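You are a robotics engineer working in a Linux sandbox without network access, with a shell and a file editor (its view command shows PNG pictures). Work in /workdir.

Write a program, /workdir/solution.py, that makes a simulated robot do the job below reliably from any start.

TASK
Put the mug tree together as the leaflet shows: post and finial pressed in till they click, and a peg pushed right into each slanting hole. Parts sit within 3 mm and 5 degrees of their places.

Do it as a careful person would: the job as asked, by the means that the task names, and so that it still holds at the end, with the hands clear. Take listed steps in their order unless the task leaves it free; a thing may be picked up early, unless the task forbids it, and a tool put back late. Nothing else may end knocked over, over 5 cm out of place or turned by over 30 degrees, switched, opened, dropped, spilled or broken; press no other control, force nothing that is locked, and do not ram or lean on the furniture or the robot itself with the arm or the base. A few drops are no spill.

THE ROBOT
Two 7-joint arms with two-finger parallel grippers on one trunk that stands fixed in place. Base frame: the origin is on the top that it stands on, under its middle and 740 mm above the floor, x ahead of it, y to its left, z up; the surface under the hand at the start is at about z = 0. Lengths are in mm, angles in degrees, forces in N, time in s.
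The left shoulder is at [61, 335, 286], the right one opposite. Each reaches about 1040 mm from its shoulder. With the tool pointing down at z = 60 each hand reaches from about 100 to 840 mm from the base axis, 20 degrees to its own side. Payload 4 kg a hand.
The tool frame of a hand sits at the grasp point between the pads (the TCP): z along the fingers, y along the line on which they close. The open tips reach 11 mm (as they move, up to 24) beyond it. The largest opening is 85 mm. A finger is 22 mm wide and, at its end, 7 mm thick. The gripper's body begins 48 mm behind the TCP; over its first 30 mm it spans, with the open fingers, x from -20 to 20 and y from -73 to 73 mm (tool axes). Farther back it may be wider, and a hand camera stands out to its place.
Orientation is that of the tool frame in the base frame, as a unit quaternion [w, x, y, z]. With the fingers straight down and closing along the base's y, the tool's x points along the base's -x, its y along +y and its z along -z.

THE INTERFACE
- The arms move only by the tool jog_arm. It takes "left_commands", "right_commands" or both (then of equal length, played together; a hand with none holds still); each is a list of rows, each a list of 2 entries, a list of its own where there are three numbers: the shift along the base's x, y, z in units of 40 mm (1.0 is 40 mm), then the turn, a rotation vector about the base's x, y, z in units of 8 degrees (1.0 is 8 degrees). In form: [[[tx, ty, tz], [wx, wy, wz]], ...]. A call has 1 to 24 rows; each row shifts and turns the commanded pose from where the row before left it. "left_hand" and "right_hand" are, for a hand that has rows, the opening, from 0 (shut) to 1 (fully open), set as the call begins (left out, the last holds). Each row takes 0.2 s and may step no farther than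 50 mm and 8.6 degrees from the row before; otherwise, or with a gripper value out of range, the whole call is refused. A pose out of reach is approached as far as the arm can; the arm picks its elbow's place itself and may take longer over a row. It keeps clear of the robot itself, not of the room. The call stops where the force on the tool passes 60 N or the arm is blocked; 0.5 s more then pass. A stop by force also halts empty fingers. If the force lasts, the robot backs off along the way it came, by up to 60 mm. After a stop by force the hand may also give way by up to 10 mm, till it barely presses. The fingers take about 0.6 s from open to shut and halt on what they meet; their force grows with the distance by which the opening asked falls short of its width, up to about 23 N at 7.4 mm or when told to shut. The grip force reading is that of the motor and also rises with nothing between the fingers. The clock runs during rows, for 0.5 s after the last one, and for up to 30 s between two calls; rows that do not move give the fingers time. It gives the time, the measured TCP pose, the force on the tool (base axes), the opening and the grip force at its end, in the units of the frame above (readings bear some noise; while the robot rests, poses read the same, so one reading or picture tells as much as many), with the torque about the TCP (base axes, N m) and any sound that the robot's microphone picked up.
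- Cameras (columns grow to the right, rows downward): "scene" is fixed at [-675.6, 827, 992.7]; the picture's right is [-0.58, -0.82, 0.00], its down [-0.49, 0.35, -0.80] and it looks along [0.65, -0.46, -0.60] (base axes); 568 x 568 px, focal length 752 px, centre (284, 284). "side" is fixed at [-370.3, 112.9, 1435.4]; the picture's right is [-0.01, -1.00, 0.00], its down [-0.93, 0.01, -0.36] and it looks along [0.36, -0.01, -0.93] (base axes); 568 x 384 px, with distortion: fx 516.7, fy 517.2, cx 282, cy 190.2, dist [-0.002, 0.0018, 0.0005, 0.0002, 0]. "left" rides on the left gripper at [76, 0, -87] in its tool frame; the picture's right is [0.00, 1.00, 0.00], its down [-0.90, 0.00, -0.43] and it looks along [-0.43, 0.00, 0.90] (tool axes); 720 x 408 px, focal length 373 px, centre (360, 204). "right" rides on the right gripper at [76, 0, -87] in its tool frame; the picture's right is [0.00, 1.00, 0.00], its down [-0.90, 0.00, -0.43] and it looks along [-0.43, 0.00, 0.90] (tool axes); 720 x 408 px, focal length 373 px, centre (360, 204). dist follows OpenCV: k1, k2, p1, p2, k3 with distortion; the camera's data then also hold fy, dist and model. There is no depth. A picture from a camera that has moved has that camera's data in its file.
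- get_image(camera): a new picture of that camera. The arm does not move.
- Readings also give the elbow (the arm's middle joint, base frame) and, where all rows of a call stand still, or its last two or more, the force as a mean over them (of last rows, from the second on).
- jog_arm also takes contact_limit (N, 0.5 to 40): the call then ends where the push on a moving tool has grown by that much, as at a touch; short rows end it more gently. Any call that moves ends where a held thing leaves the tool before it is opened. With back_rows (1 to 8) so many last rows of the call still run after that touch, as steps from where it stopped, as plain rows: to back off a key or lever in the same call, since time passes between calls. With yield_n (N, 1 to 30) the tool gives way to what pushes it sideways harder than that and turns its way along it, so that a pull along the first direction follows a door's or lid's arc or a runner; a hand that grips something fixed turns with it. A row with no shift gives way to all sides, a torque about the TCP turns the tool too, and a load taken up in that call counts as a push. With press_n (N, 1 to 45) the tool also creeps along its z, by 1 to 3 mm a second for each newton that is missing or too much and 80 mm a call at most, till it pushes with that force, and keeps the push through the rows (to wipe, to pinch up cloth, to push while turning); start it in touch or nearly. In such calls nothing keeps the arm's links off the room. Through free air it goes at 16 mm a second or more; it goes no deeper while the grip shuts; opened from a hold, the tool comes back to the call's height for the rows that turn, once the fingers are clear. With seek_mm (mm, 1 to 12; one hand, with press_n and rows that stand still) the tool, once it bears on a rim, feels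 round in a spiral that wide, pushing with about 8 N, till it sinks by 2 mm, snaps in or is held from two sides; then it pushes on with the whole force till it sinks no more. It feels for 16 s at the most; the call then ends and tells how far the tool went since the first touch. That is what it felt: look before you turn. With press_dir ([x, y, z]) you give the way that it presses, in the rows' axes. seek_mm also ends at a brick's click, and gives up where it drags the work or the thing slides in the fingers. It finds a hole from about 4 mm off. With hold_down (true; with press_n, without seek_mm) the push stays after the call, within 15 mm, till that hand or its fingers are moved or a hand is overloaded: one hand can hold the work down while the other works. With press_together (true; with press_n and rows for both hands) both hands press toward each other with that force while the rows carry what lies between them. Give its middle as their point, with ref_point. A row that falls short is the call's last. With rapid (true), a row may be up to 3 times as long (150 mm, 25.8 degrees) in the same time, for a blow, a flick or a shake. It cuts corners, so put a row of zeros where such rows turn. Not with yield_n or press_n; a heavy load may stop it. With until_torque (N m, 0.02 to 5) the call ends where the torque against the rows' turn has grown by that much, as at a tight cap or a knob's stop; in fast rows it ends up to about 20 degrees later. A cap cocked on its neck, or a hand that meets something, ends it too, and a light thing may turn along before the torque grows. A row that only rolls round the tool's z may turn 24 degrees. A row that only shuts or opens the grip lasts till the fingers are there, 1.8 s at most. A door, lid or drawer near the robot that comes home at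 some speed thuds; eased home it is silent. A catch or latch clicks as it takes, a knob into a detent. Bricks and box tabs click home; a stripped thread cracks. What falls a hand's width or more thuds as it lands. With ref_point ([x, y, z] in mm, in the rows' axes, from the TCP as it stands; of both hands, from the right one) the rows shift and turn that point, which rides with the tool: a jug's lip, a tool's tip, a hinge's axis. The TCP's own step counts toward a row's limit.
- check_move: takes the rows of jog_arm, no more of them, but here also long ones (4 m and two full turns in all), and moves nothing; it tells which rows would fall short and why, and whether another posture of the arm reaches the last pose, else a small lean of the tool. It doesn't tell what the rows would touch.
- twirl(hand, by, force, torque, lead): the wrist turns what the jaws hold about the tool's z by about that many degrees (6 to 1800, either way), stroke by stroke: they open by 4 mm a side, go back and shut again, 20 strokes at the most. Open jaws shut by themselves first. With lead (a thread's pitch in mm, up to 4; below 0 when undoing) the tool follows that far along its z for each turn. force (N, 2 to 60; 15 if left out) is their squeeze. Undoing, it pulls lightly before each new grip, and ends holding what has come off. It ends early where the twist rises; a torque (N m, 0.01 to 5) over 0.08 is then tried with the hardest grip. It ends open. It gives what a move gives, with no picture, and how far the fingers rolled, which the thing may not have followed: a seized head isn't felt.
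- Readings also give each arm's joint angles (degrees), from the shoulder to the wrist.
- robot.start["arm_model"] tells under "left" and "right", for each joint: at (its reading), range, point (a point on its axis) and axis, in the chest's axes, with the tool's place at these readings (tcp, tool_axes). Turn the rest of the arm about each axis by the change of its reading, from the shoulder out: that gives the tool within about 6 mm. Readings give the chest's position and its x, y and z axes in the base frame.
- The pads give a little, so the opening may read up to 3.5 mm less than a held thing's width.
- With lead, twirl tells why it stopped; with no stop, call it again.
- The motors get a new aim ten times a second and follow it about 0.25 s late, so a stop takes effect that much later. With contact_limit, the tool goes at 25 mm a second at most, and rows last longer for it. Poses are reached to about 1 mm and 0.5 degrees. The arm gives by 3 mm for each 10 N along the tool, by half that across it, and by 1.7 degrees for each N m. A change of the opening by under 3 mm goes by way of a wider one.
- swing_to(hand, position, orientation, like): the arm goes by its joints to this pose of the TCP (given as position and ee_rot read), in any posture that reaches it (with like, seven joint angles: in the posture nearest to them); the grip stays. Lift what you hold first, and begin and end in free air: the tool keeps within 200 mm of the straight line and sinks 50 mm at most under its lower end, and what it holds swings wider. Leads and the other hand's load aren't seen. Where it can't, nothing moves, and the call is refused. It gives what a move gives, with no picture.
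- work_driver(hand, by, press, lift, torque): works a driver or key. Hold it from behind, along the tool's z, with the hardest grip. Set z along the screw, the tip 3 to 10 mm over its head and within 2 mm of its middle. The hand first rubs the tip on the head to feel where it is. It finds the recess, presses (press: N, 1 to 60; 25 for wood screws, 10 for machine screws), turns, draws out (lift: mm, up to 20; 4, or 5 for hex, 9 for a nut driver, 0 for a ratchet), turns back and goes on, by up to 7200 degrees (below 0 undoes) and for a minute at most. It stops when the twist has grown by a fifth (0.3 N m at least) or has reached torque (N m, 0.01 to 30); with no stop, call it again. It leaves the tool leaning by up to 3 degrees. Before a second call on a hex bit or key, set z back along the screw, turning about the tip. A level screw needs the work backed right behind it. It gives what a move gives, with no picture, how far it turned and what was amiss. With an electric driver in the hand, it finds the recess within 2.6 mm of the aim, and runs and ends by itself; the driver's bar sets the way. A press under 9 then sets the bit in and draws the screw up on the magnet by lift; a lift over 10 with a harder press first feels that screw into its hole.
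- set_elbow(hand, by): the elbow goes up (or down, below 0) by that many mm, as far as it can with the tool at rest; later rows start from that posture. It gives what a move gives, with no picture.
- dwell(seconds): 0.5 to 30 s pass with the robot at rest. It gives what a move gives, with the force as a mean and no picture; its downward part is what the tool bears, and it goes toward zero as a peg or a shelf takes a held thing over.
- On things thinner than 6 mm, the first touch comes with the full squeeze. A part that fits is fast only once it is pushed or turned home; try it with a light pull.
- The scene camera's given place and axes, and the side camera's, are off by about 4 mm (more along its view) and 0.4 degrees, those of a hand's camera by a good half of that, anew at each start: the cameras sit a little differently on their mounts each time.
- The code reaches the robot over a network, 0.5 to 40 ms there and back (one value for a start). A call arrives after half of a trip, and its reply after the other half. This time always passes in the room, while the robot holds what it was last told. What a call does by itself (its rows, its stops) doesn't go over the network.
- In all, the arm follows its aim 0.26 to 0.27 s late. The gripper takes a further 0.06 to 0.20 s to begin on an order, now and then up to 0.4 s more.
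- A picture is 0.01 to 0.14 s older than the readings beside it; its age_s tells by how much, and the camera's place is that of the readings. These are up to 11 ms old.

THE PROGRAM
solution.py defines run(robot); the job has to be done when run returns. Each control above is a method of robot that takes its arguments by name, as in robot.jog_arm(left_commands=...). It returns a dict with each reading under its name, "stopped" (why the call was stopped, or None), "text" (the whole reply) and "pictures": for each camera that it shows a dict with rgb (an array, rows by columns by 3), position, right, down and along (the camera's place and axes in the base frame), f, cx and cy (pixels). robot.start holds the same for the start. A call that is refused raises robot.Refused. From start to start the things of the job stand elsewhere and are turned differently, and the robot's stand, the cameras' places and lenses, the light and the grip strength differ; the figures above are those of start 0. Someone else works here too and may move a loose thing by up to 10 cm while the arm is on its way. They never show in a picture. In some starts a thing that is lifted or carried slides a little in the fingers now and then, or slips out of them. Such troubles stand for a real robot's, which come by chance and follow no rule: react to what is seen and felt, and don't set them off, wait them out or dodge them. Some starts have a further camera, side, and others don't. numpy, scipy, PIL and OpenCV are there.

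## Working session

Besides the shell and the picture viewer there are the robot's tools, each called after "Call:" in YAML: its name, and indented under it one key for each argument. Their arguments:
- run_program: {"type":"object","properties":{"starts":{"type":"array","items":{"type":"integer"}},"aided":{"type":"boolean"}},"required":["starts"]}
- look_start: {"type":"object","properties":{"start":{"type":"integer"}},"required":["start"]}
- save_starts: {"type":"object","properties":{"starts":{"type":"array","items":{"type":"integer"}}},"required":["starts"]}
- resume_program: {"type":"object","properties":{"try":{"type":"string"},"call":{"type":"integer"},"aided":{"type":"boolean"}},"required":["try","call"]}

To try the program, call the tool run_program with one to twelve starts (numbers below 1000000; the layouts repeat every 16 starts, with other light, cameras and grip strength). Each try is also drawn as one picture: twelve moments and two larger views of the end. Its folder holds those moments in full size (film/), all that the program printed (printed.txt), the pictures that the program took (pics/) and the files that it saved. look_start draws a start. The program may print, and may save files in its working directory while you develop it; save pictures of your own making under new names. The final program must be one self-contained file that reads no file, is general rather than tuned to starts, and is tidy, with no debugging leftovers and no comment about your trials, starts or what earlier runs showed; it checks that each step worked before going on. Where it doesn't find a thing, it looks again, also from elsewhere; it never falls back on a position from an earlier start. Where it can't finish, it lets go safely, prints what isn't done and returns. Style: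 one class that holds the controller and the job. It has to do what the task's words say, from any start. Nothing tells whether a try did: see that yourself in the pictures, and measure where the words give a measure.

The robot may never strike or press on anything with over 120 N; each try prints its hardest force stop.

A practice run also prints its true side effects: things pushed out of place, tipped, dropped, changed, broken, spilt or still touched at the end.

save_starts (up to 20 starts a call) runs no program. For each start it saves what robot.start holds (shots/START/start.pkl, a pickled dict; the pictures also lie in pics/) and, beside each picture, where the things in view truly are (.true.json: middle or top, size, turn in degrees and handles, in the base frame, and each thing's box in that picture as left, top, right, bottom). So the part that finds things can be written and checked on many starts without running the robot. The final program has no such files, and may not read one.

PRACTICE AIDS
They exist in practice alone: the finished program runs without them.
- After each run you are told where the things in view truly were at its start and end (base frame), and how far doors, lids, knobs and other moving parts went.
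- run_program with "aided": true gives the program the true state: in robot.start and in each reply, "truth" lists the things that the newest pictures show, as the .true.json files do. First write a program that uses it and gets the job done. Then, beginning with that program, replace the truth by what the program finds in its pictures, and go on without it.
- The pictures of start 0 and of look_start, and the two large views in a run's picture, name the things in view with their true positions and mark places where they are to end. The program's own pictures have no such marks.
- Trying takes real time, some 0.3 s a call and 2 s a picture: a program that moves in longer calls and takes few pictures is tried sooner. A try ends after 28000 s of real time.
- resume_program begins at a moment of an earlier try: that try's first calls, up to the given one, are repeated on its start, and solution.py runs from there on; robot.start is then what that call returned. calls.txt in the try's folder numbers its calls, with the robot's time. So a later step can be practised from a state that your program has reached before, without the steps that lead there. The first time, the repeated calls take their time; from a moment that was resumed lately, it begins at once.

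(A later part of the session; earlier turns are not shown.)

```bash
cd /workdir && cat dev/see.py dev/find.py
```

```text
    # ---------------------------------------------------------------- pictures

    def look(self, hand):
        self.call('dwell', seconds=0.5)
        return self.view(hand, self.robot.get_image(camera=hand)['pictures'][hand])

    def view(self, hand, picture):
        """A hand camera's picture, sorted into kinds of stuff, with how far it sees before it meets the robot."""
        axes = Rotation.from_matrix(np.column_stack([picture['right'], picture['down'], picture['along']]))
        view = dict(hand=hand, given=rigid(axes.as_matrix(), picture['position']), focal=picture['f'],
                    centre=np.array([picture['cx'], picture['cy']]) - 0.5, rgb=picture['rgb'].astype(np.float32))
        smooth = cv2.GaussianBlur(view['rgb'], (0, 0), 0.7) + 2
        tint = np.log(smooth[..., ::2] / smooth[..., 1:2])
        if hand not in self.table_tint:
            cells = self.sample(np.dstack([tint, smooth[..., 1]]), self.project(view, CELLS[20:100, 130:330]))
            cells = cells[cells[..., 2] > 50][:, :2]
            blue = cells[:, 1] - cells[:, 0]
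            self.table_tint[hand] = np.median(cells[blue > np.percentile(blue, 90) - 0.12], axis=0)
        red, blue = np.moveaxis(tint - self.table_tint[hand], 2, 0)
        warm, yellow = red - 0.18, -0.17 - blue
        depth, hue = np.hypot(warm, yellow), np.degrees(np.arctan2(warm, yellow))
        lit = ramp(smooth.max(2), 25, 45)
        view['light'] = smooth.sum(2)
        view['table'] = ramp(np.hypot(red, blue), 0.14, 0.09) * lit
        view['paper'] = ramp(depth, 0.14, 0.09) * ramp(smooth[..., 1], 70, 100)
        view['cherry'] = ramp(depth, 0.25, 0.38) * ramp(abs(hue - 47), 12, 8) * lit
        view['oak'] = ramp(depth, 0.30, 0.38) * ramp(abs(hue - 31), 9, 5) * lit
        view['maple'] = ramp(abs(depth - 0.26), 0.16, 0.10) * ramp(abs(hue - 19), 15, 9) * lit
        fingers = hand_balls(self.opening(hand))
        robot = np.vstack([carry(self.tool(hand), fingers[fingers[:, 2] > -65]), self.arm_balls(hand)[:8],
                           self.arm_balls(self.other(hand), empty=True), *map(self.stand_balls, HANDS),
                           self.balls['mast'], rod((-90, 0, 100), (58, 0, 100), 32)])
        return self.veiled(dict(view, sight=np.full(lit.shape, 5000, np.float32)), robot)

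    def veiled(self, view, balls):
        """The view with its sight cut short where these balls are in the way."""
        balls, size = carry(np.linalg.inv(self.camera(view)), balls), view['sight'].shape[::-1]
        pixels = np.stack(np.meshgrid(*(np.arange(1.5, side, 4) for side in size)), 2)
        along = unit(np.insert(pixels - view['centre'], 2, view['focal'], 2)) @ balls[:, :3].T
        hit = (along > 0) & ((balls[:, :3] ** 2).sum(1) - along ** 2 < balls[:, 3] ** 2)
        sight = np.where(hit, along, 5000).min(2).astype(np.float32)
        return dict(view, sight=np.minimum(view['sight'], cv2.resize(sight, size, interpolation=cv2.INTER_NEAREST)))

    def camera(self, view):
        return view['given'] @ self.mount[view['hand']]

    def project(self, view, points):
        local = carry(np.linalg.inv(self.camera(view)), points)
        pixels = view['centre'] + view['focal'] * local[..., :2] / np.maximum(local[..., 2:], 20)
        return np.where(local[..., 2:] > 20, pixels, -99)

    @staticmethod
    def sample(image, pixels):
        flat = np.asarray(pixels, np.float32).reshape(-1, 2)
        values = cv2.remap(image, np.resize(flat, (len(flat) // 1000 + 1, 1000, 2)), None, cv2.INTER_LINEAR)
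        return values.reshape((-1,) + image.shape[2:])[:len(flat)].reshape(pixels.shape[:-1] + image.shape[2:])

    def look_up(self, view, kind, points):
        """How much of a kind of stuff shows at points, and whether the view could show these points at all."""
        pixels = self.project(view, points)
        seen = self.sample(view['sight'], pixels) > np.linalg.norm(points - self.camera(view)[:3, 3], axis=-1)
        return self.sample(view[kind], pixels) * seen, seen

    def edges(self, view, shape, frame, reach):
        """Points of the outline that the view should show, their normals and the pixels at which they were found."""
        edge, is_rim = outline(shape, carry(np.linalg.inv(frame), self.camera(view)[:3, 3]))
        points = carry(frame, edge[:, :3])
        pixels = self.project(view, points)
        normals = unit(self.project(view, points + 0.1 * edge[:, 3:] @ frame[:3, :3].T) - pixels)
        keep = np.unique(np.round(pixels / 3) @ (1, 5000), return_index=True)[1]
        keep = keep[self.look_up(view, 'light', points[keep])[1]]
        keep = keep[np.all(abs(pixels[keep] - view['centre']) < view['centre'] - 4, axis=1)]
        distance = np.linalg.norm(points.mean(0) - self.camera(view)[:3, 3])
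        points, pixels, normals, is_rim = points[keep], pixels[keep], normals[keep], is_rim[keep]
        reach = np.clip(reach * view['focal'] / distance, 2, 25)
        offsets = np.arange(-reach - 2, reach + 2.1, 0.5)
        lines, across = pixels[:, None] + offsets[:, None] * normals[:, None], normals[:, None, ::-1] * (1, -1)
        colour = np.mean([self.sample(view['rgb'], lines + side * across) for side in (-0.8, 0, 0.8)], 0)
        wood, light = self.sample(view[shape['wood']], lines), colour.sum(2) + 10
        step = np.linalg.norm(colour[:, 2:] - colour[:, :-2], axis=2)
        darker = ramp(light[:, 8:] / light[:, :-8], 0.75, 0.55)
        other = np.where(is_rim[:, None], darker, np.maximum(darker, 1 - wood[:, 8:]))
        peak = (step[:, 3:-3] >= step[:, 2:-4]) & (step[:, 3:-3] >= step[:, 4:-2])
        score = np.minimum(step[:, 3:-3], 40) * peak * wood[:, :-8] * other * (1 - 0.3 * abs(offsets[4:-4]) / reach)
        best, rows = score.argmax(1), np.arange(len(points))
        before, at, after = (step[rows, best + k] for k in (2, 3, 4))
        offset = offsets[best + 4] + 0.25 * (after - before) / np.maximum(2 * at - before - after, 1e-3)
        found = score[rows, best] > 4
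        return dict(points=points[found], normals=normals[found], at=(pixels + offset[:, None] * normals)[found],
                    rim=is_rim[found], expected=len(points), reach=reach)

    def fit(self, views, bodies, reaches=(8, 5, 3, 1.5, 0.8), learn=False):
        """Fit the bodies' outlines to the views, along with the cameras' mounts, looking so many mm for each edge.

        Gives their poses and the share of each outline that was found."""
        size, mounts = 12 + 7 * len(bodies), dict(self.mount)
        prior = np.diag(np.concatenate([np.zeros(12)] + [np.append(part['doubt'], 0.4) ** -2.0 for part in bodies]))
        prior[:12, :12] = np.linalg.inv(self.mount_doubt)
        state, pivots = np.zeros(size), [part['pivot'] for part in bodies]
        holds = [np.linalg.inv(part['pivot']) @ part['frame'] for part in bodies]
        for reach in reaches:
            marks = [(k, view, self.edges(view, part['shape'], pivots[k] @ holds[k], reach), np.linalg.inv(pivots[k]))
                     for k, part in enumerate(bodies) for view in views]
            for _ in range(3):
                normal, slope, tally = prior.copy(), prior @ state, np.zeros((len(bodies), 2))
                for k, view, mark, inverse in marks:
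                    first, own = 6 * HANDS.index(view['hand']), 12 + 7 * k
                    points, between = carry(inverse, mark['points']), np.linalg.inv(self.camera(view)) @ pivots[k]
                    local, normals = carry(between, points), mark['normals']
                    plane = local[:, :2] / local[:, 2:]
                    miss = ((view['centre'] + view['focal'] * plane - mark['at']) * normals).sum(1) + state[own + 6]
                    pull = np.column_stack([normals, -(plane * normals).sum(1)]) * view['focal'] / local[:, 2:]
                    own_pull, jac = pull @ between[:3, :3], np.zeros((len(miss), size))
                    jac[:, first:first + 6] = -np.hstack([pull, np.radians(np.cross(local, pull))])
                    jac[:, own:own + 7] = np.column_stack([own_pull, np.radians(np.cross(points, own_pull)), miss * 0 + 1])
                    weight = np.where(mark['rim'], 2, 100 / max(len(miss), 25)) / (1 + (miss / (0.3 * mark['reach'] + 0.3)) ** 2) ** 2
                    normal += jac.T @ (jac * weight[:, None])
                    slope += jac.T @ (miss * weight)
                    tally[k] += (abs(miss) < 1.2).sum(), mark['expected']
                    mark['miss'] = miss  # DEV
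                state -= np.linalg.solve(normal, slope)
                self.mount = {hand: mounts[hand] @ nudge(state[6 * k:6 * k + 6]) for k, hand in enumerate(HANDS)}
                pivots = [part['pivot'] @ nudge(state[12 + 7 * k:18 + 7 * k]) for k, part in enumerate(bodies)]
        shares = tally[:, 0] / np.maximum(tally[:, 1], 30)
        self.dbg = dict(marks=marks, state=state, tally=tally, mount=self.mount, sd=np.sqrt(np.diag(np.linalg.inv(normal))))  # DEV
        if learn and shares.min() > 0.5:
            self.mount_doubt = np.linalg.inv(normal)[:12, :12] + np.diag(np.tile([0.25] * 3 + [0.05] * 3, 2) ** 2)
        else:
            self.mount = mounts
        return [pivot @ hold for pivot, hold in zip(pivots, holds)], shares

    # ---------------------------------------------------------------- finding things

    def match(self, views, shape, frames):
        """For each of many poses: how much more of the shape's wood shows inside its outline than around it."""
        heights = np.linspace(0.04, 0.96, 12) * shape['length']
        radii, axes = girth(shape, heights)[:, None], frames[:, None, :3, 2]
        spine = frames[:, None, :3, 3] + heights[:, None] * axes
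        ends = frames[:, None, :3, 3] + np.repeat([-5, shape['length'] + 5], 3)[:, None] * axes
        sums = np.zeros((2, 2, len(frames)))
        for view in views:
            side = unit(np.cross(axes, spine - self.camera(view)[:3, 3]))
            inside = np.hstack([spine + way * radii * side for way in (-0.65, 0.65)])
            around = np.hstack([spine + way * (1.15 * radii + 3) * side for way in (-1, 1)] + [ends])
            sums += [np.sum(self.look_up(view, shape['wood'], points), 2) for points in (inside, around)]
        return sums[0, 0] / np.maximum(sums[0, 1], 10) - sums[1, 0] / np.maximum(sums[1, 1], 1)

    def search(self, views, part, widen=1.0, tries=150):
        """The body at the pose that matches best within its doubt, and how well that matches."""
        best, hold = np.zeros(6), np.linalg.inv(part['pivot']) @ part['frame']
        for scale in np.array([1, 0.5, 0.25]) * widen:
            changes = np.vstack([best, best + self.random.normal(0, scale, (tries, 6)) * part['doubt']])
            scores = self.match(views, part['shape'], part['pivot'] @ nudge(changes) @ hold)
            scores -= 0.02 * np.linalg.norm(changes / part['doubt'], axis=1)
            best = changes[scores.argmax()]
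        pivot = part['pivot'] @ nudge(best)
        return dict(part, pivot=pivot, frame=pivot @ hold), scores.max()

    def agreement(self, views, kind, height, least=2):
        """For each cell of the map, the share of the views that show this stuff at that height over it."""
        total, count = np.sum([self.look_up(view, kind, CELLS + height * Z) for view in views], 0)
        return total / np.maximum(count, least)

    def find_foot(self, views, ground):
        radius = np.hypot(*np.mgrid[-16:17, -16:17]) * CELL
        disc, ring = radius < 60, abs(radius - 75) < 5
        cherry = self.agreement(views, 'cherry', 12, len(views) / 3)
        score = cv2.filter2D(cherry, -1, disc / disc.sum() - 0.5 * ring / ring.sum()) * ground
        return CELLS.reshape(-1, 3)[score.argmax()] if score.max() > 0.4 else None

    def chart(self, views):
        """Map the walls and the leaflets; gives the heights of all else on the table, and where that may be."""
        def shown(kind, height):
            return np.any([self.look_up(view, kind, CELLS + height * Z)[0] > 0.7 for view in views], 0)

        def patches(mask, least):
            labels = ndimage.label(ndimage.binary_opening(mask))[0]
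            return (np.bincount(labels.ravel())[labels] * CELL ** 2 > least) & (labels > 0)

        self.bare |= patches(shown('table', 0), 20000)
        self.paper |= shown('paper', 0)
        xs, ys = (np.percentile(values, (0.1, 99.9)) for values in CELLS[self.bare, :2].T)
        self.fence(xs[1], *ys)
        x, y = CELLS[..., 0], CELLS[..., 1]
        table = (x > xs[0] + 10) & (y > ys[0] + 10) & (y < ys[1] - 10)
        leaflets = patches(self.paper & ~self.bare & table & (x > xs[0] + 200) & (x < xs[1] - 20), 8000)
        behind = ndimage.grey_closing(np.cumsum(np.cumsum(leaflets, 0) > 0, 0) * CELL, (1, 41))
        self.leaflets = np.clip((behind - CELL / 2) / np.tan(np.radians(LEAFLET_LEAN)), 0, LEAFLET_HEIGHT)
        heights = np.full(x.shape, 80.0)
        for height in (60, 40, 20, 0):
            heights[shown('table', height) | shown('paper', height) | (shown('oak', height) & (height > 0))] = height
        ground = table & (behind == 0)
        return ndimage.grey_opening(heights * ground, 2), ground

    def fence(self, front, right, left):
        """Widen the space that is known to be free of walls."""
        self.bounds = np.maximum(self.bounds, (front, -right, left))
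        for name, outward, bound in zip(('front', 'right', 'left'), (X, -Y, Y), self.bounds):
            self.solids[name] = -np.append(outward, bound)[None]

    def set_relief(self, heights):
        """Tabulate the distance from the leaflets and from the low things that are no part of the tree."""
        for name in ['tree', *self.loose]:
            balls = self.balls.get(name, np.zeros((0, 4)))
            for ball in balls[balls[:, 2] < 80]:
                under = np.linalg.norm(CELLS[..., :2] - ball[:2], axis=2) < ball[3] + 7
                heights = np.where(under, 0, heights)
        levels = np.arange(0, LEAFLET_HEIGHT + 3 * CELL, CELL)
        free = levels + CELL / 2 > np.maximum(heights, self.leaflets)[..., None]
        self.relief = (ndimage.distance_transform_edt(free, CELL) - 0.6 * CELL).astype(np.float32)

    def candidates(self, views, shape, ground):
        """Likely poses of parts of a shape that stand or lie on this ground, each with how well it fits."""
        length, thick = shape['length'], shape['profile'][1].max()
        for height, standing in ((min(0.8 * length, 85), True), (thick, False), (thick + 15, False)):
            labels, count = ndimage.label((self.agreement(views, shape['wood'], height) > 0.6) & ground, np.ones((3, 3)))
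            for points in (CELLS[labels == label + 1] for label in range(count)):
                centre = points.mean(0)
                if standing:
                    guesses = [body(shape, rigid(at=centre + 3 * Z), rigid(at=centre), (4, 4, 3, 0.7, 0.7, 0.1))]
                elif len(points) * CELL ** 2 > 0.4 * length * thick:
                    along = np.linalg.svd(points - centre, full_matrices=False)[2][0]
                    pivots = [pose(centre + height * Z, way, Z) for way in (along, -along)]
                    guesses = [body(shape, pivot @ rigid(at=-length / 2 * Z), pivot, (3, 4, length / 12, 6, 4, 0.1))
                               for pivot in pivots]
                else:
                    continue
                for guess, score in (self.search(views, guess, tries=60) for guess in guesses):
                    if score > 0.25:
                        (frame,), (share,) = self.fit(views, [guess], (6, 4, 2))
                        yield share + score / 2 + 0.1 * standing, frame

    def find_parts(self, views, ground):
        """Find the loose parts that are still wanted."""
        ground = ground & (np.linalg.norm(CELLS - self.tree[:3, 3] * (1, 1, 0), axis=2) > 69)
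        wanted = [STEPS[step]['shape']['name'] for step in STEPS if step not in self.done]
        for part in [*self.held.values(), *self.loose.values()]:
            if part['shape']['name'] in wanted:
                wanted.remove(part['shape']['name'])
        found = [(score, shape, frame) for shape in (POST, PEG, FINIAL) if shape['name'] in wanted
                 for score, frame in self.candidates(views, shape, ground)]
        for score, shape, frame in sorted(found, key=lambda entry: -entry[0]):
            balls = carry(frame, shape['balls'])
            known = np.vstack([self.balls[name] for name in ['tree', *self.loose]])
            apart = cdist(balls[:, :3], known[:, :3]) - known[:, 3]
            if score > 0.65 and shape['name'] in wanted and apart.min() > -2 and balls[:, 2].min() > 0:
                wanted.remove(shape['name'])
                self.note(f"{shape['name']} {len(self.loose)}", shape, frame)
        return not wanted

    def note(self, name, shape, frame):
        self.loose[name], self.balls[name] = dict(shape=shape, frame=frame), carry(frame, shape['balls'])

    # ---------------------------------------------------------------- the tree

    def hole(self, step, tree=None):
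        return (self.tree if tree is None else tree) @ STEPS[step]['hole']

    def seat(self, step, tree=None):
        return self.hole(step, tree) @ rigid(at=-STEPS[step]['depth'] * Z)

    def set_tree(self, frame):
        self.tree = frame
        parts = [carry(frame, (TRUNK if 'post' in self.done else FOOT)['balls'])]
        for step in self.done - {'post'}:
            sag = rigid(turn(Y, -4 * (step in PEG_STEPS)))
            parts.append(carry(self.seat(step) @ sag, STEPS[step]['shape']['balls']))
        self.balls['tree'] = np.vstack(parts)

    def tree_body(self, tilt=0.1):
        """The tree as it stands, with its open holes."""
        shape = TRUNK if 'post' in self.done else FOOT
        for step in STEPS.keys() - self.done if 'post' in self.done else ['post']:
            shape = drilled(shape, [STEPS[step]['hole']], STEPS[step]['radius'])
        upright = pose(self.tree[:3, 3] * (1, 1, 0), Z, self.tree[:3, 0])
        return body(shape, upright, upright, (4, 4, 0.2, tilt, tilt, 4))

    def find_turn(self, views, span):
        """The tree's pose at the turn within a span that shows the most holes or pegs where they belong."""
        trees = spun(self.tree, np.arange(-span, span + 1, 1.5))
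        scores = np.zeros(len(trees))
        for view, step in itertools.product(views, PEG_STEPS):
            holes = self.hole(step, trees)
            mouths, outward = holes[:, :3, 3], unit(holes[:, :3, 2] * (1, 1, 0))
            facing = ramp((unit(self.camera(view)[:3, 3] - mouths) * outward).sum(1), 0.15, 0.4)
            inside = self.look_up(view, 'light', carry(holes, [(0, 0, 0), (0, 3, 0), (0, -3, 0)]))[0]
            around = np.minimum(*(self.look_up(view, 'light', mouths + rise * Z)[0] for rise in (-10, 10)))
            scores += facing * ramp(inside / (around[:, None] + 1), 0.8, 0.4).mean(1) * (inside.min(1) > 0)
            if step in self.done:
                scores += self.look_up(view, 'maple', carry(holes, [(-0.09 * z, 0, z) for z in (15, 30, 45, 60)]))[0].mean(1) / 2
        if scores.max() < 0.4:
            raise Failed('the holes of the post are not to be seen')
        return trees[ndimage.uniform_filter1d(scores, 3).argmax()]

    def locate_tree(self, views, span=0, learn=False):
        """Fit the tree near where it is thought to be, first looking for its turn within a span of degrees."""
        if span and 'post' in self.done:
            (self.tree,), _ = self.fit(views, [dict(self.tree_body(), shape=TRUNK)], (12, 6, 3))
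            self.tree = self.find_turn(views, span)
        (frame,), (share,) = self.fit(views, [self.tree_body()], learn=learn)
        if share < 0.35:
            raise Failed('the tree is not where it was')
        self.set_tree(frame)

    def in_hole(self, views, step):
        """The pose of the part that is in a step's hole, if one is."""
        seat = self.seat(step) @ rigid(turn(Y, -5 * (step in PEG_STEPS)))
        lean = 3 if step in PEG_STEPS else 0.7
        views = [self.veiled(view, carry(self.tree, (FOOT if step == 'post' else TRUNK)['balls'])) for view in views]
        guess, score = self.search(views, body(STEPS[step]['shape'], seat, seat, (0.5, 0.5, 4, lean, lean, 0.1)))
        (frame,), (share,) = self.fit(views, [guess], (4, 2, 1))
        return frame if score > 0.25 and share > 0.35 else None

    def short_of(self, step, frame):
        """How far a part is from the bottom of a step's hole."""
        return (frame - self.seat(step))[:3, 3] @ self.seat(step)[:3, 2]
```

```bash
cd /workdir && cat dev/dbg.py dev/tail.py; ls runs/021_start0; cat runs/021_start0/log.txt | cut -c1-220
```

```text
# ---- development helpers
import time, pickle, traceback, os
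np.set_printoptions(precision=2, suppress=True, linewidth=200)
LOG=open('log.txt','w')
def log(*a): print(*a,file=LOG,flush=True)
def extra(r): return [l for l in r['text'].split('\n') if not l.startswith(('left_','right_','chest','time_s')) and 'joints allow' not in l]
def tr(r,n='m'): return [(t['name'][-4:],t['centre'],t['yaw'],t['tilt']) for t in r.get('truth',[]) if t['name'].startswith(('mug','maple')) and n in t['name']]
def brief(F): return f"{F[:3,3].round(1)} el {np.degrees(np.arcsin(np.clip(F[2,2],-1,1))):.1f} az {np.degrees(np.arctan2(F[1,2],F[0,2])):.1f} yaw {np.degrees(np.arctan2(F[1,0],F[0,0])):.1f}"
class Dev(MugTree):
    ncall=0; nfit=0; quiet=0; depth=0
    def call(s,c,**a):
        r=super().call(c,**a); s.ncall+=1
        if c=='dwell': return r
        h=a.get('hand') or ('left' if 'left_commands' in a else 'right')
        d=''
        if c=='swing_to' and abs(s.joints(h)-a['like']).max()>8: d=f"dq {s.joints(h)-a['like']}"
        log('   ',s.ncall,c[:5],h[0],*[f'{k}={np.round(v,2)}' for k,v in a.items() if k not in('hand','position','orientation','like') and 'commands' not in k],f"t={r['time_s']}",r[h+'_position'],'F',r[h+'_force'],'o',r[h+'_opening'],'q',np.round(s.joints(h)).astype(int).tolist(),d,extra(r) or '')
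        return r
    def look(s,h):
        v=super().look(h); s.ncall+=1; v['n']=s.ncall; log('   ',s.ncall,'pic',h); return v
    def fit(s,views,bodies,*a,**k):
        fr,sh=super().fit(views,bodies,*a,**k)
        if s.quiet: return fr,sh
        s.nfit+=1
        for j,(b,F) in enumerate(zip(bodies,fr)):
            c=carry(F,b['shape']['length']/2*Z); T=[t for t in s.now.get('truth',[]) if b['shape']['name'] in t['name'] and t['name'].startswith('m')]
            if b['shape']['name']=='tree': c=carry(F,126*Z); T=[t for t in s.now.get('truth',[]) if t['name']=='mug tree post']
            t=min(T,key=lambda t:np.linalg.norm(c-t['centre'])) if T else None
            log(f"  fit{s.nfit}",[v['n'] for v in views][:3],b['shape']['name'],brief(F),f"share {sh[j]:.2f}/{s.dbg['tally'][j,1]:.0f}",'d',s.dbg['state'][12+7*j:18+7*j],t and f"err {(c-t['centre']).round(1)} {t['tilt']} {t['yaw']}")
        if len(views)<=3:
            out=[]; keep=s.mount; s.mount=s.dbg['mount']
            for v in views:
                im=v['rgb'].astype(np.uint8)[...,::-1].copy(); im[v['sight']<150]//=2
                for _,w,m,_ in s.dbg['marks']:
                    if w is v:
                        for q,e in zip(s.project(v,m['points']),m['miss']): cv2.circle(im,tuple(int(round(x*16)) for x in q),12,(0,255,0) if abs(e)<1.2 else (0,0,255),-1,cv2.LINE_AA,4)
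                out.append(im)
            s.mount=keep; cv2.imwrite(f'fit{s.nfit:03d}.jpg',np.hstack(out))
        return fr,sh
    def candidates(s,views,shape,ground):
        s.quiet=1; r=sorted(super().candidates(views,shape,ground),key=lambda r:-r[0]); s.quiet=0
        log('  cand',shape['name'],[(round(float(a),2),F[:3,3].round().tolist(),round(float(F[2,2]),1)) for a,F in r[:8]]); return r
    def swing_to_best(s,h,j,c,p):
        log('  best',h,p,np.sort(c)[:3],np.isfinite(c).sum(),len(c)); return super().swing_to_best(h,j,c,p)
    def push(s,h,step):
        log('  push',step,'tip',carry(np.linalg.inv(s.hole(step)),s.carried(h)[:3,3])); r=super().push(h,step); log('  pushed',r,'short',s.short_of(step,s.carried(h))); return r
    def in_hole(s,v,step):
        F=super().in_hole(v,step); log('  in_hole',step,None if F is None else (np.linalg.inv(s.seat(step))@F)[:3,3].round(1),None if F is None else np.degrees((np.linalg.inv(s.seat(step))@F)[:2,2]).round(1)); return F
def traced(name):
    f=getattr(Dev,name)
    def g(s,*a,**k):
        t=time.process_time(); log('>',name,*[x for x in a if isinstance(x,str)],f"call {s.ncall} t={s.now['time_s']}")
        try: return f(s,*a,**k)
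        except Failed as e:
            if not hasattr(e,'told'): log('FAILED',name,e); e.told=1
            raise
        finally:
            if name in('survey','carry_out','plan_turn','fetch'): log('<',name,f'cpu {time.process_time()-t:.1f}')
    setattr(Dev,name,g)
for n in 'survey inspect fetch put_back plan_turn turn_tree insert carry_out stand_back'.split(): traced(n)
def run(robot):
    s=Dev(robot); t=time.time()
    try: s.assemble()
    except Exception: log(traceback.format_exc()); print(traceback.format_exc()[-600:])
    log('END',sorted(s.done),time.time()-t,time.process_time(),tr(s.now))


def run(robot):
    MugTree(robot).assemble()
calls.txt
film
film.png
fit003.jpg
fit004.jpg
fit005.jpg
fit006.jpg
fit007.jpg
fit008.jpg
fit009.jpg
fit010.jpg
fit011.jpg
fit012.jpg
fit013.jpg
fit014.jpg
fit015.jpg
fit016.jpg
fit017.jpg
fit018.jpg
fit019.jpg
fit020.jpg
fit021.jpg
log.txt
pics
printed.txt
solution.py
> stand_back call 0 t=0.0
    1 jog_a l t=1.2 [477.8, 504.7, 400.8] F [0.0, 0.1, -0.3] o 85.4 q [8, 23, 52, 67, -18, 98, -141]  
    2 jog_a r t=2.1 [372.1, 54.2, 400.0] F [0.3, 0.3, -0.9] o 85.2 q [52, 26, 2, 56, -1, 98, 130]  
> survey call 2 t=2.1
  best left look over the table [-0.28 -0.03 -0.02] 17 250
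    3 swing l t=6.4 [362.6, 387.1, 458.1] F [-0.1, -0.8, -0.3] o 85.4 q [16, -2, 33, 81, -7, 100, -72]  
    4 swing l t=10.6 [219.5, 346.2, 473.5] F [0.4, 0.3, -0.6] o 85.4 q [22, -27, 13, 94, 5, 103, -4]  
    6 pic left
  best right look over the table [-0.33 -0.08 -0.05] 18 250
    7 swing r t=15.5 [361.5, -207.8, 474.6] F [0.0, 0.2, 1.0] o 85.2 q [28, 0, 8, 76, -3, 100, 74]  
    8 swing r t=19.1 [214.1, -335.7, 464.0] F [-0.1, 0.0, 0.0] o 85.2 q [-10, -26, 0, 96, -4, 102, 19]  
    10 pic right
  best right stand aside [0.68 0.69 0.73] 48 96
    11 swing r t=22.5 [320.5, -344.7, 429.1] F [0.4, 0.3, -0.2] o 85.2 q [-4, -7, -1, 90, 0, 96, 4]  
  best left look over the table [-0.96 -0.9  -0.89] 149 250
    12 swing l t=27.2 [192.8, 68.6, 417.4] F [-0.7, 0.3, -0.4] o 85.4 q [69, -8, -3, 95, 9, 87, -74]  
    14 pic left
  best left look over the table [-0.55 -0.44 -0.39] 163 250
    15 swing l t=34.0 [181.1, 10.3, 389.0] F [-0.3, 0.2, 0.6] o 85.4 q [69, 4, -2, 87, 2, 89, 19]  
    16 swing l t=39.4 [166.7, -45.7, 350.1] F [0.5, 0.2, -0.2] o 85.4 q [72, 16, 1, 80, -4, 91, 112]  
    18 pic left
  best left look over the table [-0.36 -0.18 -0.18] 163 250
    19 swing l t=43.3 [201.7, 191.0, 395.9] F [-0.3, -0.9, 0.2] o 85.4 q [74, -20, 37, 106, -7, 92, 139]  
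    21 pic left
  best left look over the table [-0.25 -0.19 -0.05] 159 250
    22 swing l t=49.9 [237.8, 161.9, 385.3] F [0.2, 0.4, -0.9] o 85.4 q [52, -12, 19, 104, -9, 86, 54]  
    23 swing l t=54.8 [283.0, 141.1, 361.2] F [-0.5, 0.6, 0.9] o 85.4 q [35, -5, 6, 102, -10, 81, -31]  
    25 pic left
  best left stand aside [0.72 0.75 0.76] 48 96
    26 swing l t=58.6 [319.5, 375.2, 430.3] F [-0.3, -0.6, -0.2] o 85.4 q [-9, -7, 1, 90, 0, 96, -35]  
  best right look over the table [-0.67 -0.6  -0.58] 132 250
    27 swing r t=61.6 [277.9, -88.5, 402.7] F [0.4, 0.4, 1.1] o 85.2 q [34, -3, -6, 92, -8, 85, -33]  
    29 pic right
  best right look over the table [-0.05  0.07  0.12] 136 250
    30 swing r t=66.8 [286.4, -223.7, 370.6] F [0.8, 0.2, 0.6] o 85.2 q [-2, -9, 2, 108, -23, 87, 23]  
    32 pic right
  best right look over the table [0.13 0.14 0.15] 142 250
    33 swing r t=73.6 [594.7, -336.5, 624.7] F [-0.4, -0.4, -0.4] o 85.2 q [-33, -13, -26, 109, 65, -6, 22]  
    34 swing r t=79.1 [221.4, -201.9, 348.1] F [-0.4, 0.6, -0.5] o 85.2 q [-67, -17, -55, 110, 154, -100, 21]  
    36 pic right
  best right look over the table [0.21 0.32 0.42] 146 250
    37 swing r t=83.9 [259.1, -36.7, 339.0] F [0.6, 0.9, -0.4] o 85.2 q [-98, -25, -115, 86, 148, -103, -15]  
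    39 pic right
  best right stand aside [1.14 1.16 1.19] 48 96
    40 swing r t=89.1 [487.3, 136.4, 646.7] F [0.4, -0.8, 0.3] o 85.2 q [-93, -10, -113, 83, 103, -42, -16] dq [ 5.54 -1.67  8.16 -0.07 -2.81 -2.38  0.82] 
    41 swing r t=93.1 [606.3, -174.3, 801.8] F [0.3, 0.3, 0.8] o 85.2 q [-94, 8, -125, 79, 67, 24, -19]  
    42 swing r t=97.6 [319.9, -345.0, 430.2] F [-0.5, 0.4, -0.6] o 85.2 q [-104, 15, -120, 89, 14, 98, -14]  
  fit1 [6, 10, 14] foot [174.7  16.8  -0.2] el 90.0 az -179.3 yaw -1.8 share 0.95/820 d [-0.26  1.75 -0.16  0.   -0.03 -1.84] err [-0.3 -0.2 -0.2] 0 95.0
  fit2 [6, 10, 14] post [174.8  16.8  -0.6] el 89.7 az -48.8 yaw -1.8 share 0.01/1222 d [ 0.01  0.01 -6.47  0.22  0.23  0.  ] err [-56.8 278.3  -0.6] 0 161.0
  in_hole post None None
  cand post [(1.27, [232.0, -263.0, 2.0], 1.0), (0.5, [230.0, -250.0, 3.0], 1.0)]
  cand peg [(1.18, [119.0, 185.0, 0.0], 1.0), (1.17, [111.0, 239.0, -0.0], 1.0), (1.1, [65.0, 176.0, 0.0], 1.0), (1.0, [11.0, 167.0, 1.0], 1.0), (0.96, [56.0, 230.0, 1.0], 1.0), (0.85, [3.0, 221.0, 2.0], 1.0), (0.55, [6.
  cand finial [(1.39, [-0.0, -144.0, 2.0], 1.0), (0.84, [-29.0, -153.0, 23.0], -0.1), (0.8, [-29.0, -152.0, 21.0], 0.0), (0.78, [25.0, -130.0, 32.0], 0.0), (0.74, [14.0, -132.0, 23.0], -0.2)]
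< survey cpu 17.0
> carry_out post call 42 t=97.6
> fetch post call 42 t=97.6
    43 jog_a r right_hand=0.68 t=111.1 [320.0, -344.9, 430.2] F [-0.1, -0.3, 0.4] o 58.1 q [-104, 15, -120, 89, 14, 98, -14]  
  best right take the post [1.46 1.65 1.82] 4 4
    44 swing r t=113.4 [245.8, -261.7, 252.5] F [-0.1, 0.6, -0.1] o 58.1 q [-90, -17, -85, 118, -15, 80, 12]  
    46 pic right
  fit3 [46] post [ 231.3 -261.9    1.7] el 89.8 az 55.0 yaw -0.0 share 0.74/219 d [-0.11  0.76 -0.24  0.02  0.15  0.03] err [-0.4  0.4  1.7] 0 161.0
    47 jog_a r right_hand=0.68 t=115.5 [246.1, -261.7, 252.7] F [-0.7, -0.3, -0.1] o 58.1 q [-90, -17, -85, 118, -15, 80, 12]  
    48 jog_a r t=116.2 [246.1, -261.7, 252.7] F [0.2, -0.4, 0.1] o 58.1 q [-90, -17, -85, 118, -15, 80, 12]  
    49 jog_a r contact_limit=8 t=118.9 [230.8, -261.4, 200.0] F [-0.1, 1.3, -0.9] o 58.1 q [-96, -20, -92, 126, -19, 70, 16]  
    50 jog_a r right_hand=0.0 t=120.0 [231.4, -260.6, 199.9] F [0.1, 0.0, 0.5] o 38.1 q [-96, -20, -92, 126, -19, 70, 16]  
    51 jog_a r t=121.6 [231.4, -260.6, 225.2] F [-0.5, 0.2, -1.7] o 38.1 q [-89, -18, -86, 123, -16, 74, 13]  
    52 jog_a r t=122.9 [231.7, -259.9, 271.0] F [0.7, -0.2, -0.5] o 38.1 q [-78, -17, -74, 117, -14, 83, 10]  
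    54 pic right
  fit4 [54] post [ 231.3 -260.9   70.7] el 89.0 az 160.6 yaw 0.1 share 0.48/187 d [-1.02 -0.4   2.2   0.75  4.66 -0.14] err [-2.8  0.8 -0.3] 0 161.0
< fetch cpu 2.2
> insert right post call 54 t=123.9
  best right put in the post [0.66 0.67 0.68] 24 24
    55 swing r t=126.7 [281.9, -101.2, 303.3] F [0.5, -0.9, -1.5] o 38.1 q [-77, -12, -85, 112, -36, 78, -20]  
    56 swing r t=129.2 [177.7, 15.3, 251.5] F [0.4, 0.5, -1.3] o 38.1 q [-72, -24, -108, 106, -38, 77, -55]  
    58 pic right
  best left watch from the side [1.45 1.49 1.76] 16 348
    59 swing l t=134.5 [214.0, 85.1, 116.3] F [0.4, 0.9, -0.2] o 85.4 q [3, 42, -1, 137, -63, 57, -1]  
    61 pic left
  fit5 [58, 61] post [176.   18.4  52.5] el 89.3 az -71.1 yaw -31.4 share 0.45/387 d [ 3.3  -0.3  -1.84  0.92 -1.38 -0.29] err [-0.5  1.   1.5] 1 129.0
  fit5 [58, 61] foot [175.1  17.2  -0.2] el 89.1 az -129.0 yaw -8.3 share 0.62/180 d [ 0.39  0.45 -0.17  0.78 -0.52 -6.42] err [ 0.   0.1 -0.2] 0 95.0
    62 jog_a r contact_limit=6 t=137.4 [173.9, 13.0, 226.3] F [-0.3, 0.3, -1.6] o 38.1 q [-72, -25, -108, 110, -40, 72, -53]  
    64 pic right
    66 pic left
  best left watch from the side [2.71 2.87 3.06] 14 348
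    67 swing l t=140.6 [214.5, 85.1, 116.1] F [0.0, 0.3, -0.1] o 85.4 q [3, 42, -1, 137, -63, 57, -1]  
    69 pic left
  fit6 [64, 66, 69] post [175.   15.2  27.5] el 89.6 az -108.4 yaw -32.3 share 0.58/626 d [ 0.38 -0.48 -2.22  0.81 -0.59 -0.08] err [0.7 1.3 1.5] 0 129.0
  fit6 [64, 66, 69] foot [174.9  17.2  -0.2] el 87.4 az -115.5 yaw -20.4 share 0.66/286 d [ -0.23  -0.04  -0.19   2.53  -0.5  -12.15] err [-0.3 -0.3 -0.2] 0 95.0
    70 jog_a r contact_limit=6 t=142.9 [170.2, 7.5, 225.3] F [-0.7, 0.5, -1.9] o 38.1 q [-69, -23, -107, 113, -40, 69, -52]  
    72 pic right
    74 pic left
  fit7 [72, 74] post [174.1  16.9  26.5] el 87.5 az -108.2 yaw -32.4 share 0.53/410 d [ 0.39 -0.37 -1.6   1.19  0.39 -0.27] err [0.4 1.  1.4] 3 129.0
  fit7 [72, 74] foot [175.2  17.3  -0.2] el 89.0 az -117.9 yaw -32.5 share 0.51/176 d [  0.18   0.25  -0.16   1.04  -0.03 -12.05] err [ 0.1  0.2 -0.2] 0 95.0
    75 jog_a r contact_limit=6 t=146.1 [172.1, 12.2, 225.4] F [-0.8, 0.6, -1.1] o 38.1 q [-70, -24, -107, 111, -40, 71, -53]  
    77 pic right
    79 pic left
  fit8 [77, 79] post [174.6  16.6  27. ] el 88.9 az -114.9 yaw -33.4 share 0.54/407 d [-0.98  0.   -1.75  1.21  1.23 -0.24] err [0.6 1.4 1.9] 1 129.0
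  fit8 [77, 79] foot [175.   17.1  -0.2] el 88.9 az -125.6 yaw -44.8 share 0.46/177 d [ -0.04  -0.32  -0.16   1.1    0.06 -12.37] err [-0.2 -0.1 -0.2] 0 95.0
    80 jog_a r t=149.2 [171.1, 12.6, 225.2] F [0.1, 0.2, -0.9] o 38.1 q [-70, -24, -107, 111, -40, 71, -53]  
  push post tip [-0.89 -0.45  4.74]
    82 jog_a r t=151.2 [171.8, 12.4, 222.2] F [0.4, -0.1, -0.6] o 38.1 q [-71, -25, -108, 112, -41, 71, -52]  
    83 jog_a r t=152.1 [171.1, 12.8, 219.3] F [-0.2, 0.0, -1.1] o 38.1 q [-71, -25, -108, 112, -41, 70, -52]  
    84 jog_a r t=153.0 [171.3, 13.0, 216.5] F [-0.4, 0.1, -0.9] o 38.1 q [-71, -25, -108, 112, -41, 70, -52]  
    85 jog_a r t=154.0 [171.1, 12.9, 214.0] F [0.2, 0.7, -0.2] o 38.1 q [-71, -26, -108, 112, -42, 70, -51]  
    86 jog_a r t=154.9 [170.9, 13.1, 210.5] F [-0.2, -0.3, -0.8] o 38.1 q [-72, -26, -108, 113, -42, 69, -50]  
    87 jog_a r t=155.8 [171.0, 12.0, 207.6] F [0.9, 0.2, -0.8] o 38.1 q [-72, -26, -108, 113, -42, 69, -50]  
    88 jog_a r t=156.8 [172.3, 12.9, 206.7] F [1.1, 0.8, 3.4] o 38.1 q [-73, -26, -110, 113, -42, 69, -51]  ['heard: snap']
    89 jog_a r t=157.5 [172.2, 13.1, 206.6] F [1.1, 0.3, 0.6] o 38.1 q [-73, -26, -110, 112, -42, 69, -51]  
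  pushed True short 2.1303190635826694
    90 jog_a r right_hand=0.61 t=158.7 [171.3, 13.0, 205.5] F [0.7, -0.5, -0.1] o 52.4 q [-72, -26, -110, 113, -42, 68, -51]  
    91 jog_a r t=160.2 [182.8, 5.6, 259.4] F [0.1, 0.2, 0.3] o 52.4 q [-69, -22, -104, 107, -36, 75, -56]  
  best right stand aside [0.84 0.86 0.88] 48 96
    92 swing r t=163.3 [319.9, -342.9, 430.1] F [0.7, -0.5, -0.1] o 52.4 q [-77, -13, -54, 89, -11, 99, -68]  
    93 jog_a r right_hand=1.0 t=164.5 [319.9, -342.9, 430.1] F [-0.2, 0.1, -0.7] o 85.2 q [-77, -13, -54, 89, -11, 99, -68]  
> inspect call 93 t=164.5
  best left watch from the side [0.82 1.   1.01] 102 324
    94 swing l t=167.1 [287.0, 211.2, 257.2] F [0.2, -0.8, -0.5] o 85.4 q [-16, 25, 0, 116, -35, 88, -25]  
    96 pic left
  best right watch from the side [1.24 1.31 1.38] 97 308
    97 swing r t=173.1 [312.2, -119.8, 305.8] F [-0.1, -0.4, -0.6] o 85.2 q [7, 19, -1, 101, -34, 90, -44]  
    99 pic right
  fit9 [96, 99] tree [174.3  15.5   0.1] el 90.0 az -80.6 yaw -43.7 share 0.81/379 d [ 0.65 -1.66  0.06  0.01  0.02  1.1 ] err [0.3 1.4 0.1] 0 129.0
  fit10 [96, 99] tree [174.3  15.2   0. ] el 90.0 az -17.8 yaw -51.6 share 0.78/445 d [ 0.22 -0.19  0.02 -0.01  0.01 -0.38] err [0.3 1.2 0. ] 0 129.0
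  fit11 [96, 99] peg [177.2  11.4  87.4] el 30.0 az -51.6 yaw 128.4 share 0.00/90 d [0. 0. 0. 0. 0. 0.] err [  81.1 -202.8   64.7] 0 -81.0
  in_hole lower peg 1 None None
  fit12 [96, 99] peg [174.1  15.5  85.4] el 33.6 az 126.6 yaw -51.6 share 0.09/66 d [-0.01  0.02 -0.01 -0.69  0.28 -0.  ] err [  32.  -138.7   65. ] 0 -81.0
  in_hole lower peg 2 None None
  fit13 [96, 99] peg [177.5  15.6 140.7] el 31.2 az 7.2 yaw -171.6 share 0.07/140 d [ 0.08  0.   -1.68 -1.01  1.22  0.  ] err [  95.3 -163.6  118.7] 0 -81.0
  in_hole middle peg 1 None None
  fit14 [96, 99] peg [173.2  15.5 139.3] el 28.9 az -170.7 yaw 8.3 share 0.05/95 d [-0.    0.02 -1.93 -0.5  -0.69 -0.  ] err [  14.8 -174.8  115.8] 0 -81.0
  in_hole middle peg 2 None None
  fit15 [96, 99] peg [177.6  23.6 198.3] el 32.6 az 68.5 yaw -111.6 share 0.02/135 d [ 0.19 -0.09  4.61  0.47  1.27 -0.  ] err [  71.3 -125.5  177.3] 0 -81.0
  in_hole upper peg 1 None None
  fit16 [96, 99] peg [173.3  11.1 194.9] el 27.1 az -109.3 yaw 68.3 share 0.06/93 d [ 0.12  0.   -0.41 -0.52  0.84  0.  ] err [  40.2 -210.3  170.2] 0 -81.0
  in_hole upper peg 2 None None
  fit17 [96, 99] finial [174.3  15.2 233.8] el 89.9 az -109.0 yaw -51.6 share 0.03/103 d [ 0.02  0.04 -1.08  0.02  0.02 -0.  ] err [174.3 159.2 233.3] 0 -46.0
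  in_hole finial None None
  best left stand aside [0.74 0.76 0.78] 48 96
    100 swing l t=178.3 [319.6, 375.1, 430.4] F [0.6, -0.8, -0.5] o 85.4 q [-11, -7, 0, 90, 0, 96, -35]  
  best right stand aside [0.71 0.75 0.76] 48 96
    101 swing r t=181.1 [319.8, -344.9, 430.7] F [0.4, -0.7, -0.3] o 85.2 q [-3, -7, 0, 90, 0, 97, -41]  
< carry_out cpu 7.9
> carry_out lower peg 1 call 101 t=181.1
> fetch lower peg 1 call 101 t=181.1
    102 jog_a r right_hand=0.42 t=187.5 [320.1, -344.9, 429.8] F [-0.6, 0.6, 0.1] o 36.0 q [-3, -7, 0, 90, 0, 97, -41]  
  best right take the lower peg 1 [1.79 1.79 1.8 ] 17 18
    103 swing r t=191.2 [142.8, 170.4, 123.2] F [0.2, -0.2, 0.1] o 36.0 q [62, 38, -1, 98, -40, 50, -65]  
    105 pic right
  fit18 [105] peg [118.8 185.4   0.2] el 89.8 az 72.6 yaw -30.0 share 0.69/124 d [-0.49  0.85  0.06 -0.27 -0.07  0.01] err [-1.1  1.5 -0.3] 0 -81.0
    106 jog_a r right_hand=0.42 t=193.1 [143.1, 170.4, 123.8] F [0.5, 0.2, 0.4] o 36.0 q [62, 38, -1, 98, -40, 50, -65]  
    107 jog_a r t=193.8 [143.3, 172.5, 124.1] F [0.0, -0.1, -0.6] o 36.0 q [62, 38, -1, 98, -40, 50, -65]  
    108 jog_a r contact_limit=8 t=196.6 [118.0, 185.6, 75.4] F [-0.4, 0.7, 1.0] o 36.0 q [64, 43, -3, 99, -43, 43, -63]  
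    109 jog_a r contact_limit=8 t=197.3 [119.4, 185.6, 76.1] F [1.4, 0.0, 0.2] o 36.0 q [64, 43, -3, 99, -43, 43, -63]  
    110 jog_a r right_hand=0.0 t=198.4 [119.2, 185.5, 76.1] F [-0.4, 0.1, 0.7] o 14.6 q [64, 43, -3, 99, -43, 43, -63]  
    111 jog_a r t=200.0 [119.4, 186.1, 101.2] F [0.1, -0.2, -0.2] o 14.6 q [65, 41, -2, 98, -41, 46, -66]  
    112 jog_a r t=201.3 [119.9, 185.9, 146.7] F [0.1, -0.6, -0.6] o 14.6 q [66, 36, -1, 96, -39, 52, -71]  
    114 pic right
  fit19 [114] peg [118.7 185.4  70. ] el 89.0 az 34.9 yaw -30.1 share 0.78/122 d [-1.2  -0.93  0.15 -1.21 -2.06  0.73] err [-0.7  0.8 -0.5] 1 -81.0
< fetch cpu 5.7
> turn_tree right lower peg 1 call 114 t=202.3
> plan_turn right lower peg 1 call 114 t=202.3
< plan_turn cpu 1.9
  best right offer the peg [1.77 1.8  1.85] 10 10
    115 swing r t=210.6 [436.5, 13.0, 442.0] F [-0.7, -0.5, -0.7] o 14.6 q [34, 5, 3, 86, -20, 60, 7]  
    116 swing r t=214.8 [216.2, -142.7, 198.0] F [0.8, 0.2, 0.3] o 14.6 q [7, 22, -2, 124, -33, 72, 70]  
    117 jog_a l left_hand=0.52 t=215.9 [319.8, 375.0, 430.0] F [-0.3, 0.1, 0.0] o 44.3 q [-11, -7, 0, 90, 0, 97, -35]  
  best left hold the tree [0.67] 1 1
    118 swing l t=219.4 [324.9, 175.9, 365.6] F [0.2, 0.7, 1.1] o 44.3 q [18, 0, -12, 96, 0, 85, 18] dq [-11.57   0.56 -11.65  -0.55   0.06   0.24  -0.03] 
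    119 swing l t=222.8 [173.8, 14.7, 298.9] F [0.2, 0.3, 0.1] o 44.3 q [67, 5, -4, 103, 0, 72, 71]  
    121 pic left
  fit20 [121] tree [173.8  14.7   0. ] el 89.9 az 102.2 yaw -51.5 share 0.92/125 d [ 0.05 -0.64  0.   -0.04 -0.08  0.16] err [-0.3  0.9  0. ] 0 129.0
  fit21 [121] tree [173.7  14.6   0.1] el 89.9 az 106.2 yaw -51.7 share 0.95/146 d [ 0.04 -0.19  0.07 -0.03 -0.06 -0.22] err [-0.4  0.7  0.1] 0 129.0
    122 jog_a l contact_limit=8 t=226.9 [173.7, 14.8, 243.6] F [0.5, 0.5, -0.9] o 44.3 q [70, 8, 1, 110, 0, 62, 72]  
    123 jog_a l left_hand=0.0 t=228.6 [173.8, 14.7, 243.9] F [0.6, -1.1, 0.8] o 28.8 q [70, 8, 1, 110, 0, 62, 72]  
    124 jog_a l t=229.3 [174.0, 15.4, 246.8] F [0.0, 0.3, -2.0] o 28.8 q [70, 8, 1, 110, 0, 62, 72]  
    125 jog_a l t=230.4 [173.8, 15.5, 247.6] F [0.6, -0.5, -2.9] o 28.8 q [68, 8, -2, 110, 0, 62, 95]  
    126 jog_a l t=231.2 [174.0, 15.4, 244.2] F [0.6, 0.1, -3.1] o 28.8 q [68, 8, -2, 110, 0, 62, 95]  
< carry_out cpu 8.9
Traceback (most recent call last):
  File "solution.py", line 1292, in run
    try: s.assemble()
         ~~~~~~~~~~^^
  File "solution.py", line 1218, in assemble
    self.carry_out(step)
    ~~~~~~~~~~~~~~^^^^^^
  File "solution.py", line 1282, in g
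    try: return f(s,*a,**k)
                ~^^^^^^^^^^
  File "solution.py", line 1175, in carry_out
    self.turn_tree(hand, step)
    ~~~~~~~~~~~~~~^^^^^^^^^^^^
  File "solution.py", line 1282, in g
    try: return f(s,*a,**k)
                ~^^^^^^^^^^
  File "solution.py", line 1092, in turn_tree
    self.call('jog_arm', **{holder + '_commands': [[[0, 0, 0], [0, 0, 0]]] * 5}, press_n=8, hold_down=True)
    ~~~~~~~~~^^^^^^^^^^^^^^^^^^^^^^^^^^^^^^^^^^^^^^^^^^^^^^^^^^^^^^^^^^^^^^^^^^^^^^^^^^^^^^^^^^^^^^^^^^^^^^
  File "solution.py", line 1246, in call
    log('   ',s.ncall,c[:5],h[0],*[f'{k}={np.round(v,2)}' for k,v in a.items() if k not in('hand','position','orientation','like') and 'commands' not in k],f"t={r['time_s']}",r[h+'_position'],'F',r[h+'_force'],'o',r[h+'_
                                          ~~~~~~~~^^^^^
numpy._core._exceptions._UFuncOutputCastingError: Cannot cast ufunc 'multiply' output from dtype('float64') to dtype('bool') with casting rule 'same_kind'

END ['post'] 320.5340669155121 34.656726386 [('foot', [174.0, 15.0, 11.0], 72.0, 0), (' peg', [3.0, 221.0, 45.0], -81.0, 0), (' peg', [11.0, 167.0, 45.0], -81.0, 0), (' peg', [57.0, 229.0, 45.0], -81.0, 0), (' peg', [65.
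```

```bash
cd /workdir && cat dev/mont.py; python3 -c "
import cv2,numpy as np
d='runs/021_start0/'
a=cv2.imread(d+'fit005.jpg');b=cv2.imread(d+'fit007.jpg');c=np.hstack([cv2.imread(d+'fit003.jpg'),cv2.imread(d+'fit004.jpg')])
cv2.imwrite('/tmp/m.png',np.vstack([c,a,b]))"
```

```text
import sys
from PIL import Image, ImageDraw
def mont(files,out,cols=2,scale=1.0,crop=None,rot=0):
    ims=[]
    for f in files:
        im=Image.open(f).convert('RGB') if isinstance(f,str) else Image.fromarray(f)
        if crop: im=im.crop(crop)
        if rot: im=im.rotate(rot,expand=True)
        if scale!=1: im=im.resize((int(im.width*scale),int(im.height*scale)),Image.LANCZOS)
        if isinstance(f,str): ImageDraw.Draw(im).text((3,3),f.split('/')[-1],fill=(255,255,0))
        ims.append(im)
    w=max(i.width for i in ims);h=max(i.height for i in ims)
    M=Image.new('RGB',(w*cols,h*((len(ims)+cols-1)//cols)))
    for k,i in enumerate(ims): M.paste(i,(w*(k%cols),h*(k//cols)))
    M.save(out)
if __name__=='__main__':
    import argparse
    a=argparse.ArgumentParser(); a.add_argument('f',nargs='+'); a.add_argument('-o',default='v/m.png'); a.add_argument('-c',type=int,default=2); a.add_argument('-s',type=float,default=1); a.add_argument('--crop'); a.add_argument('-r',type=int,default=0)
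    a=a.parse_args(); mont(a.f,a.o,a.c,a.s,tuple(map(int,a.crop.split(','))) if a.crop else None,a.r)
```

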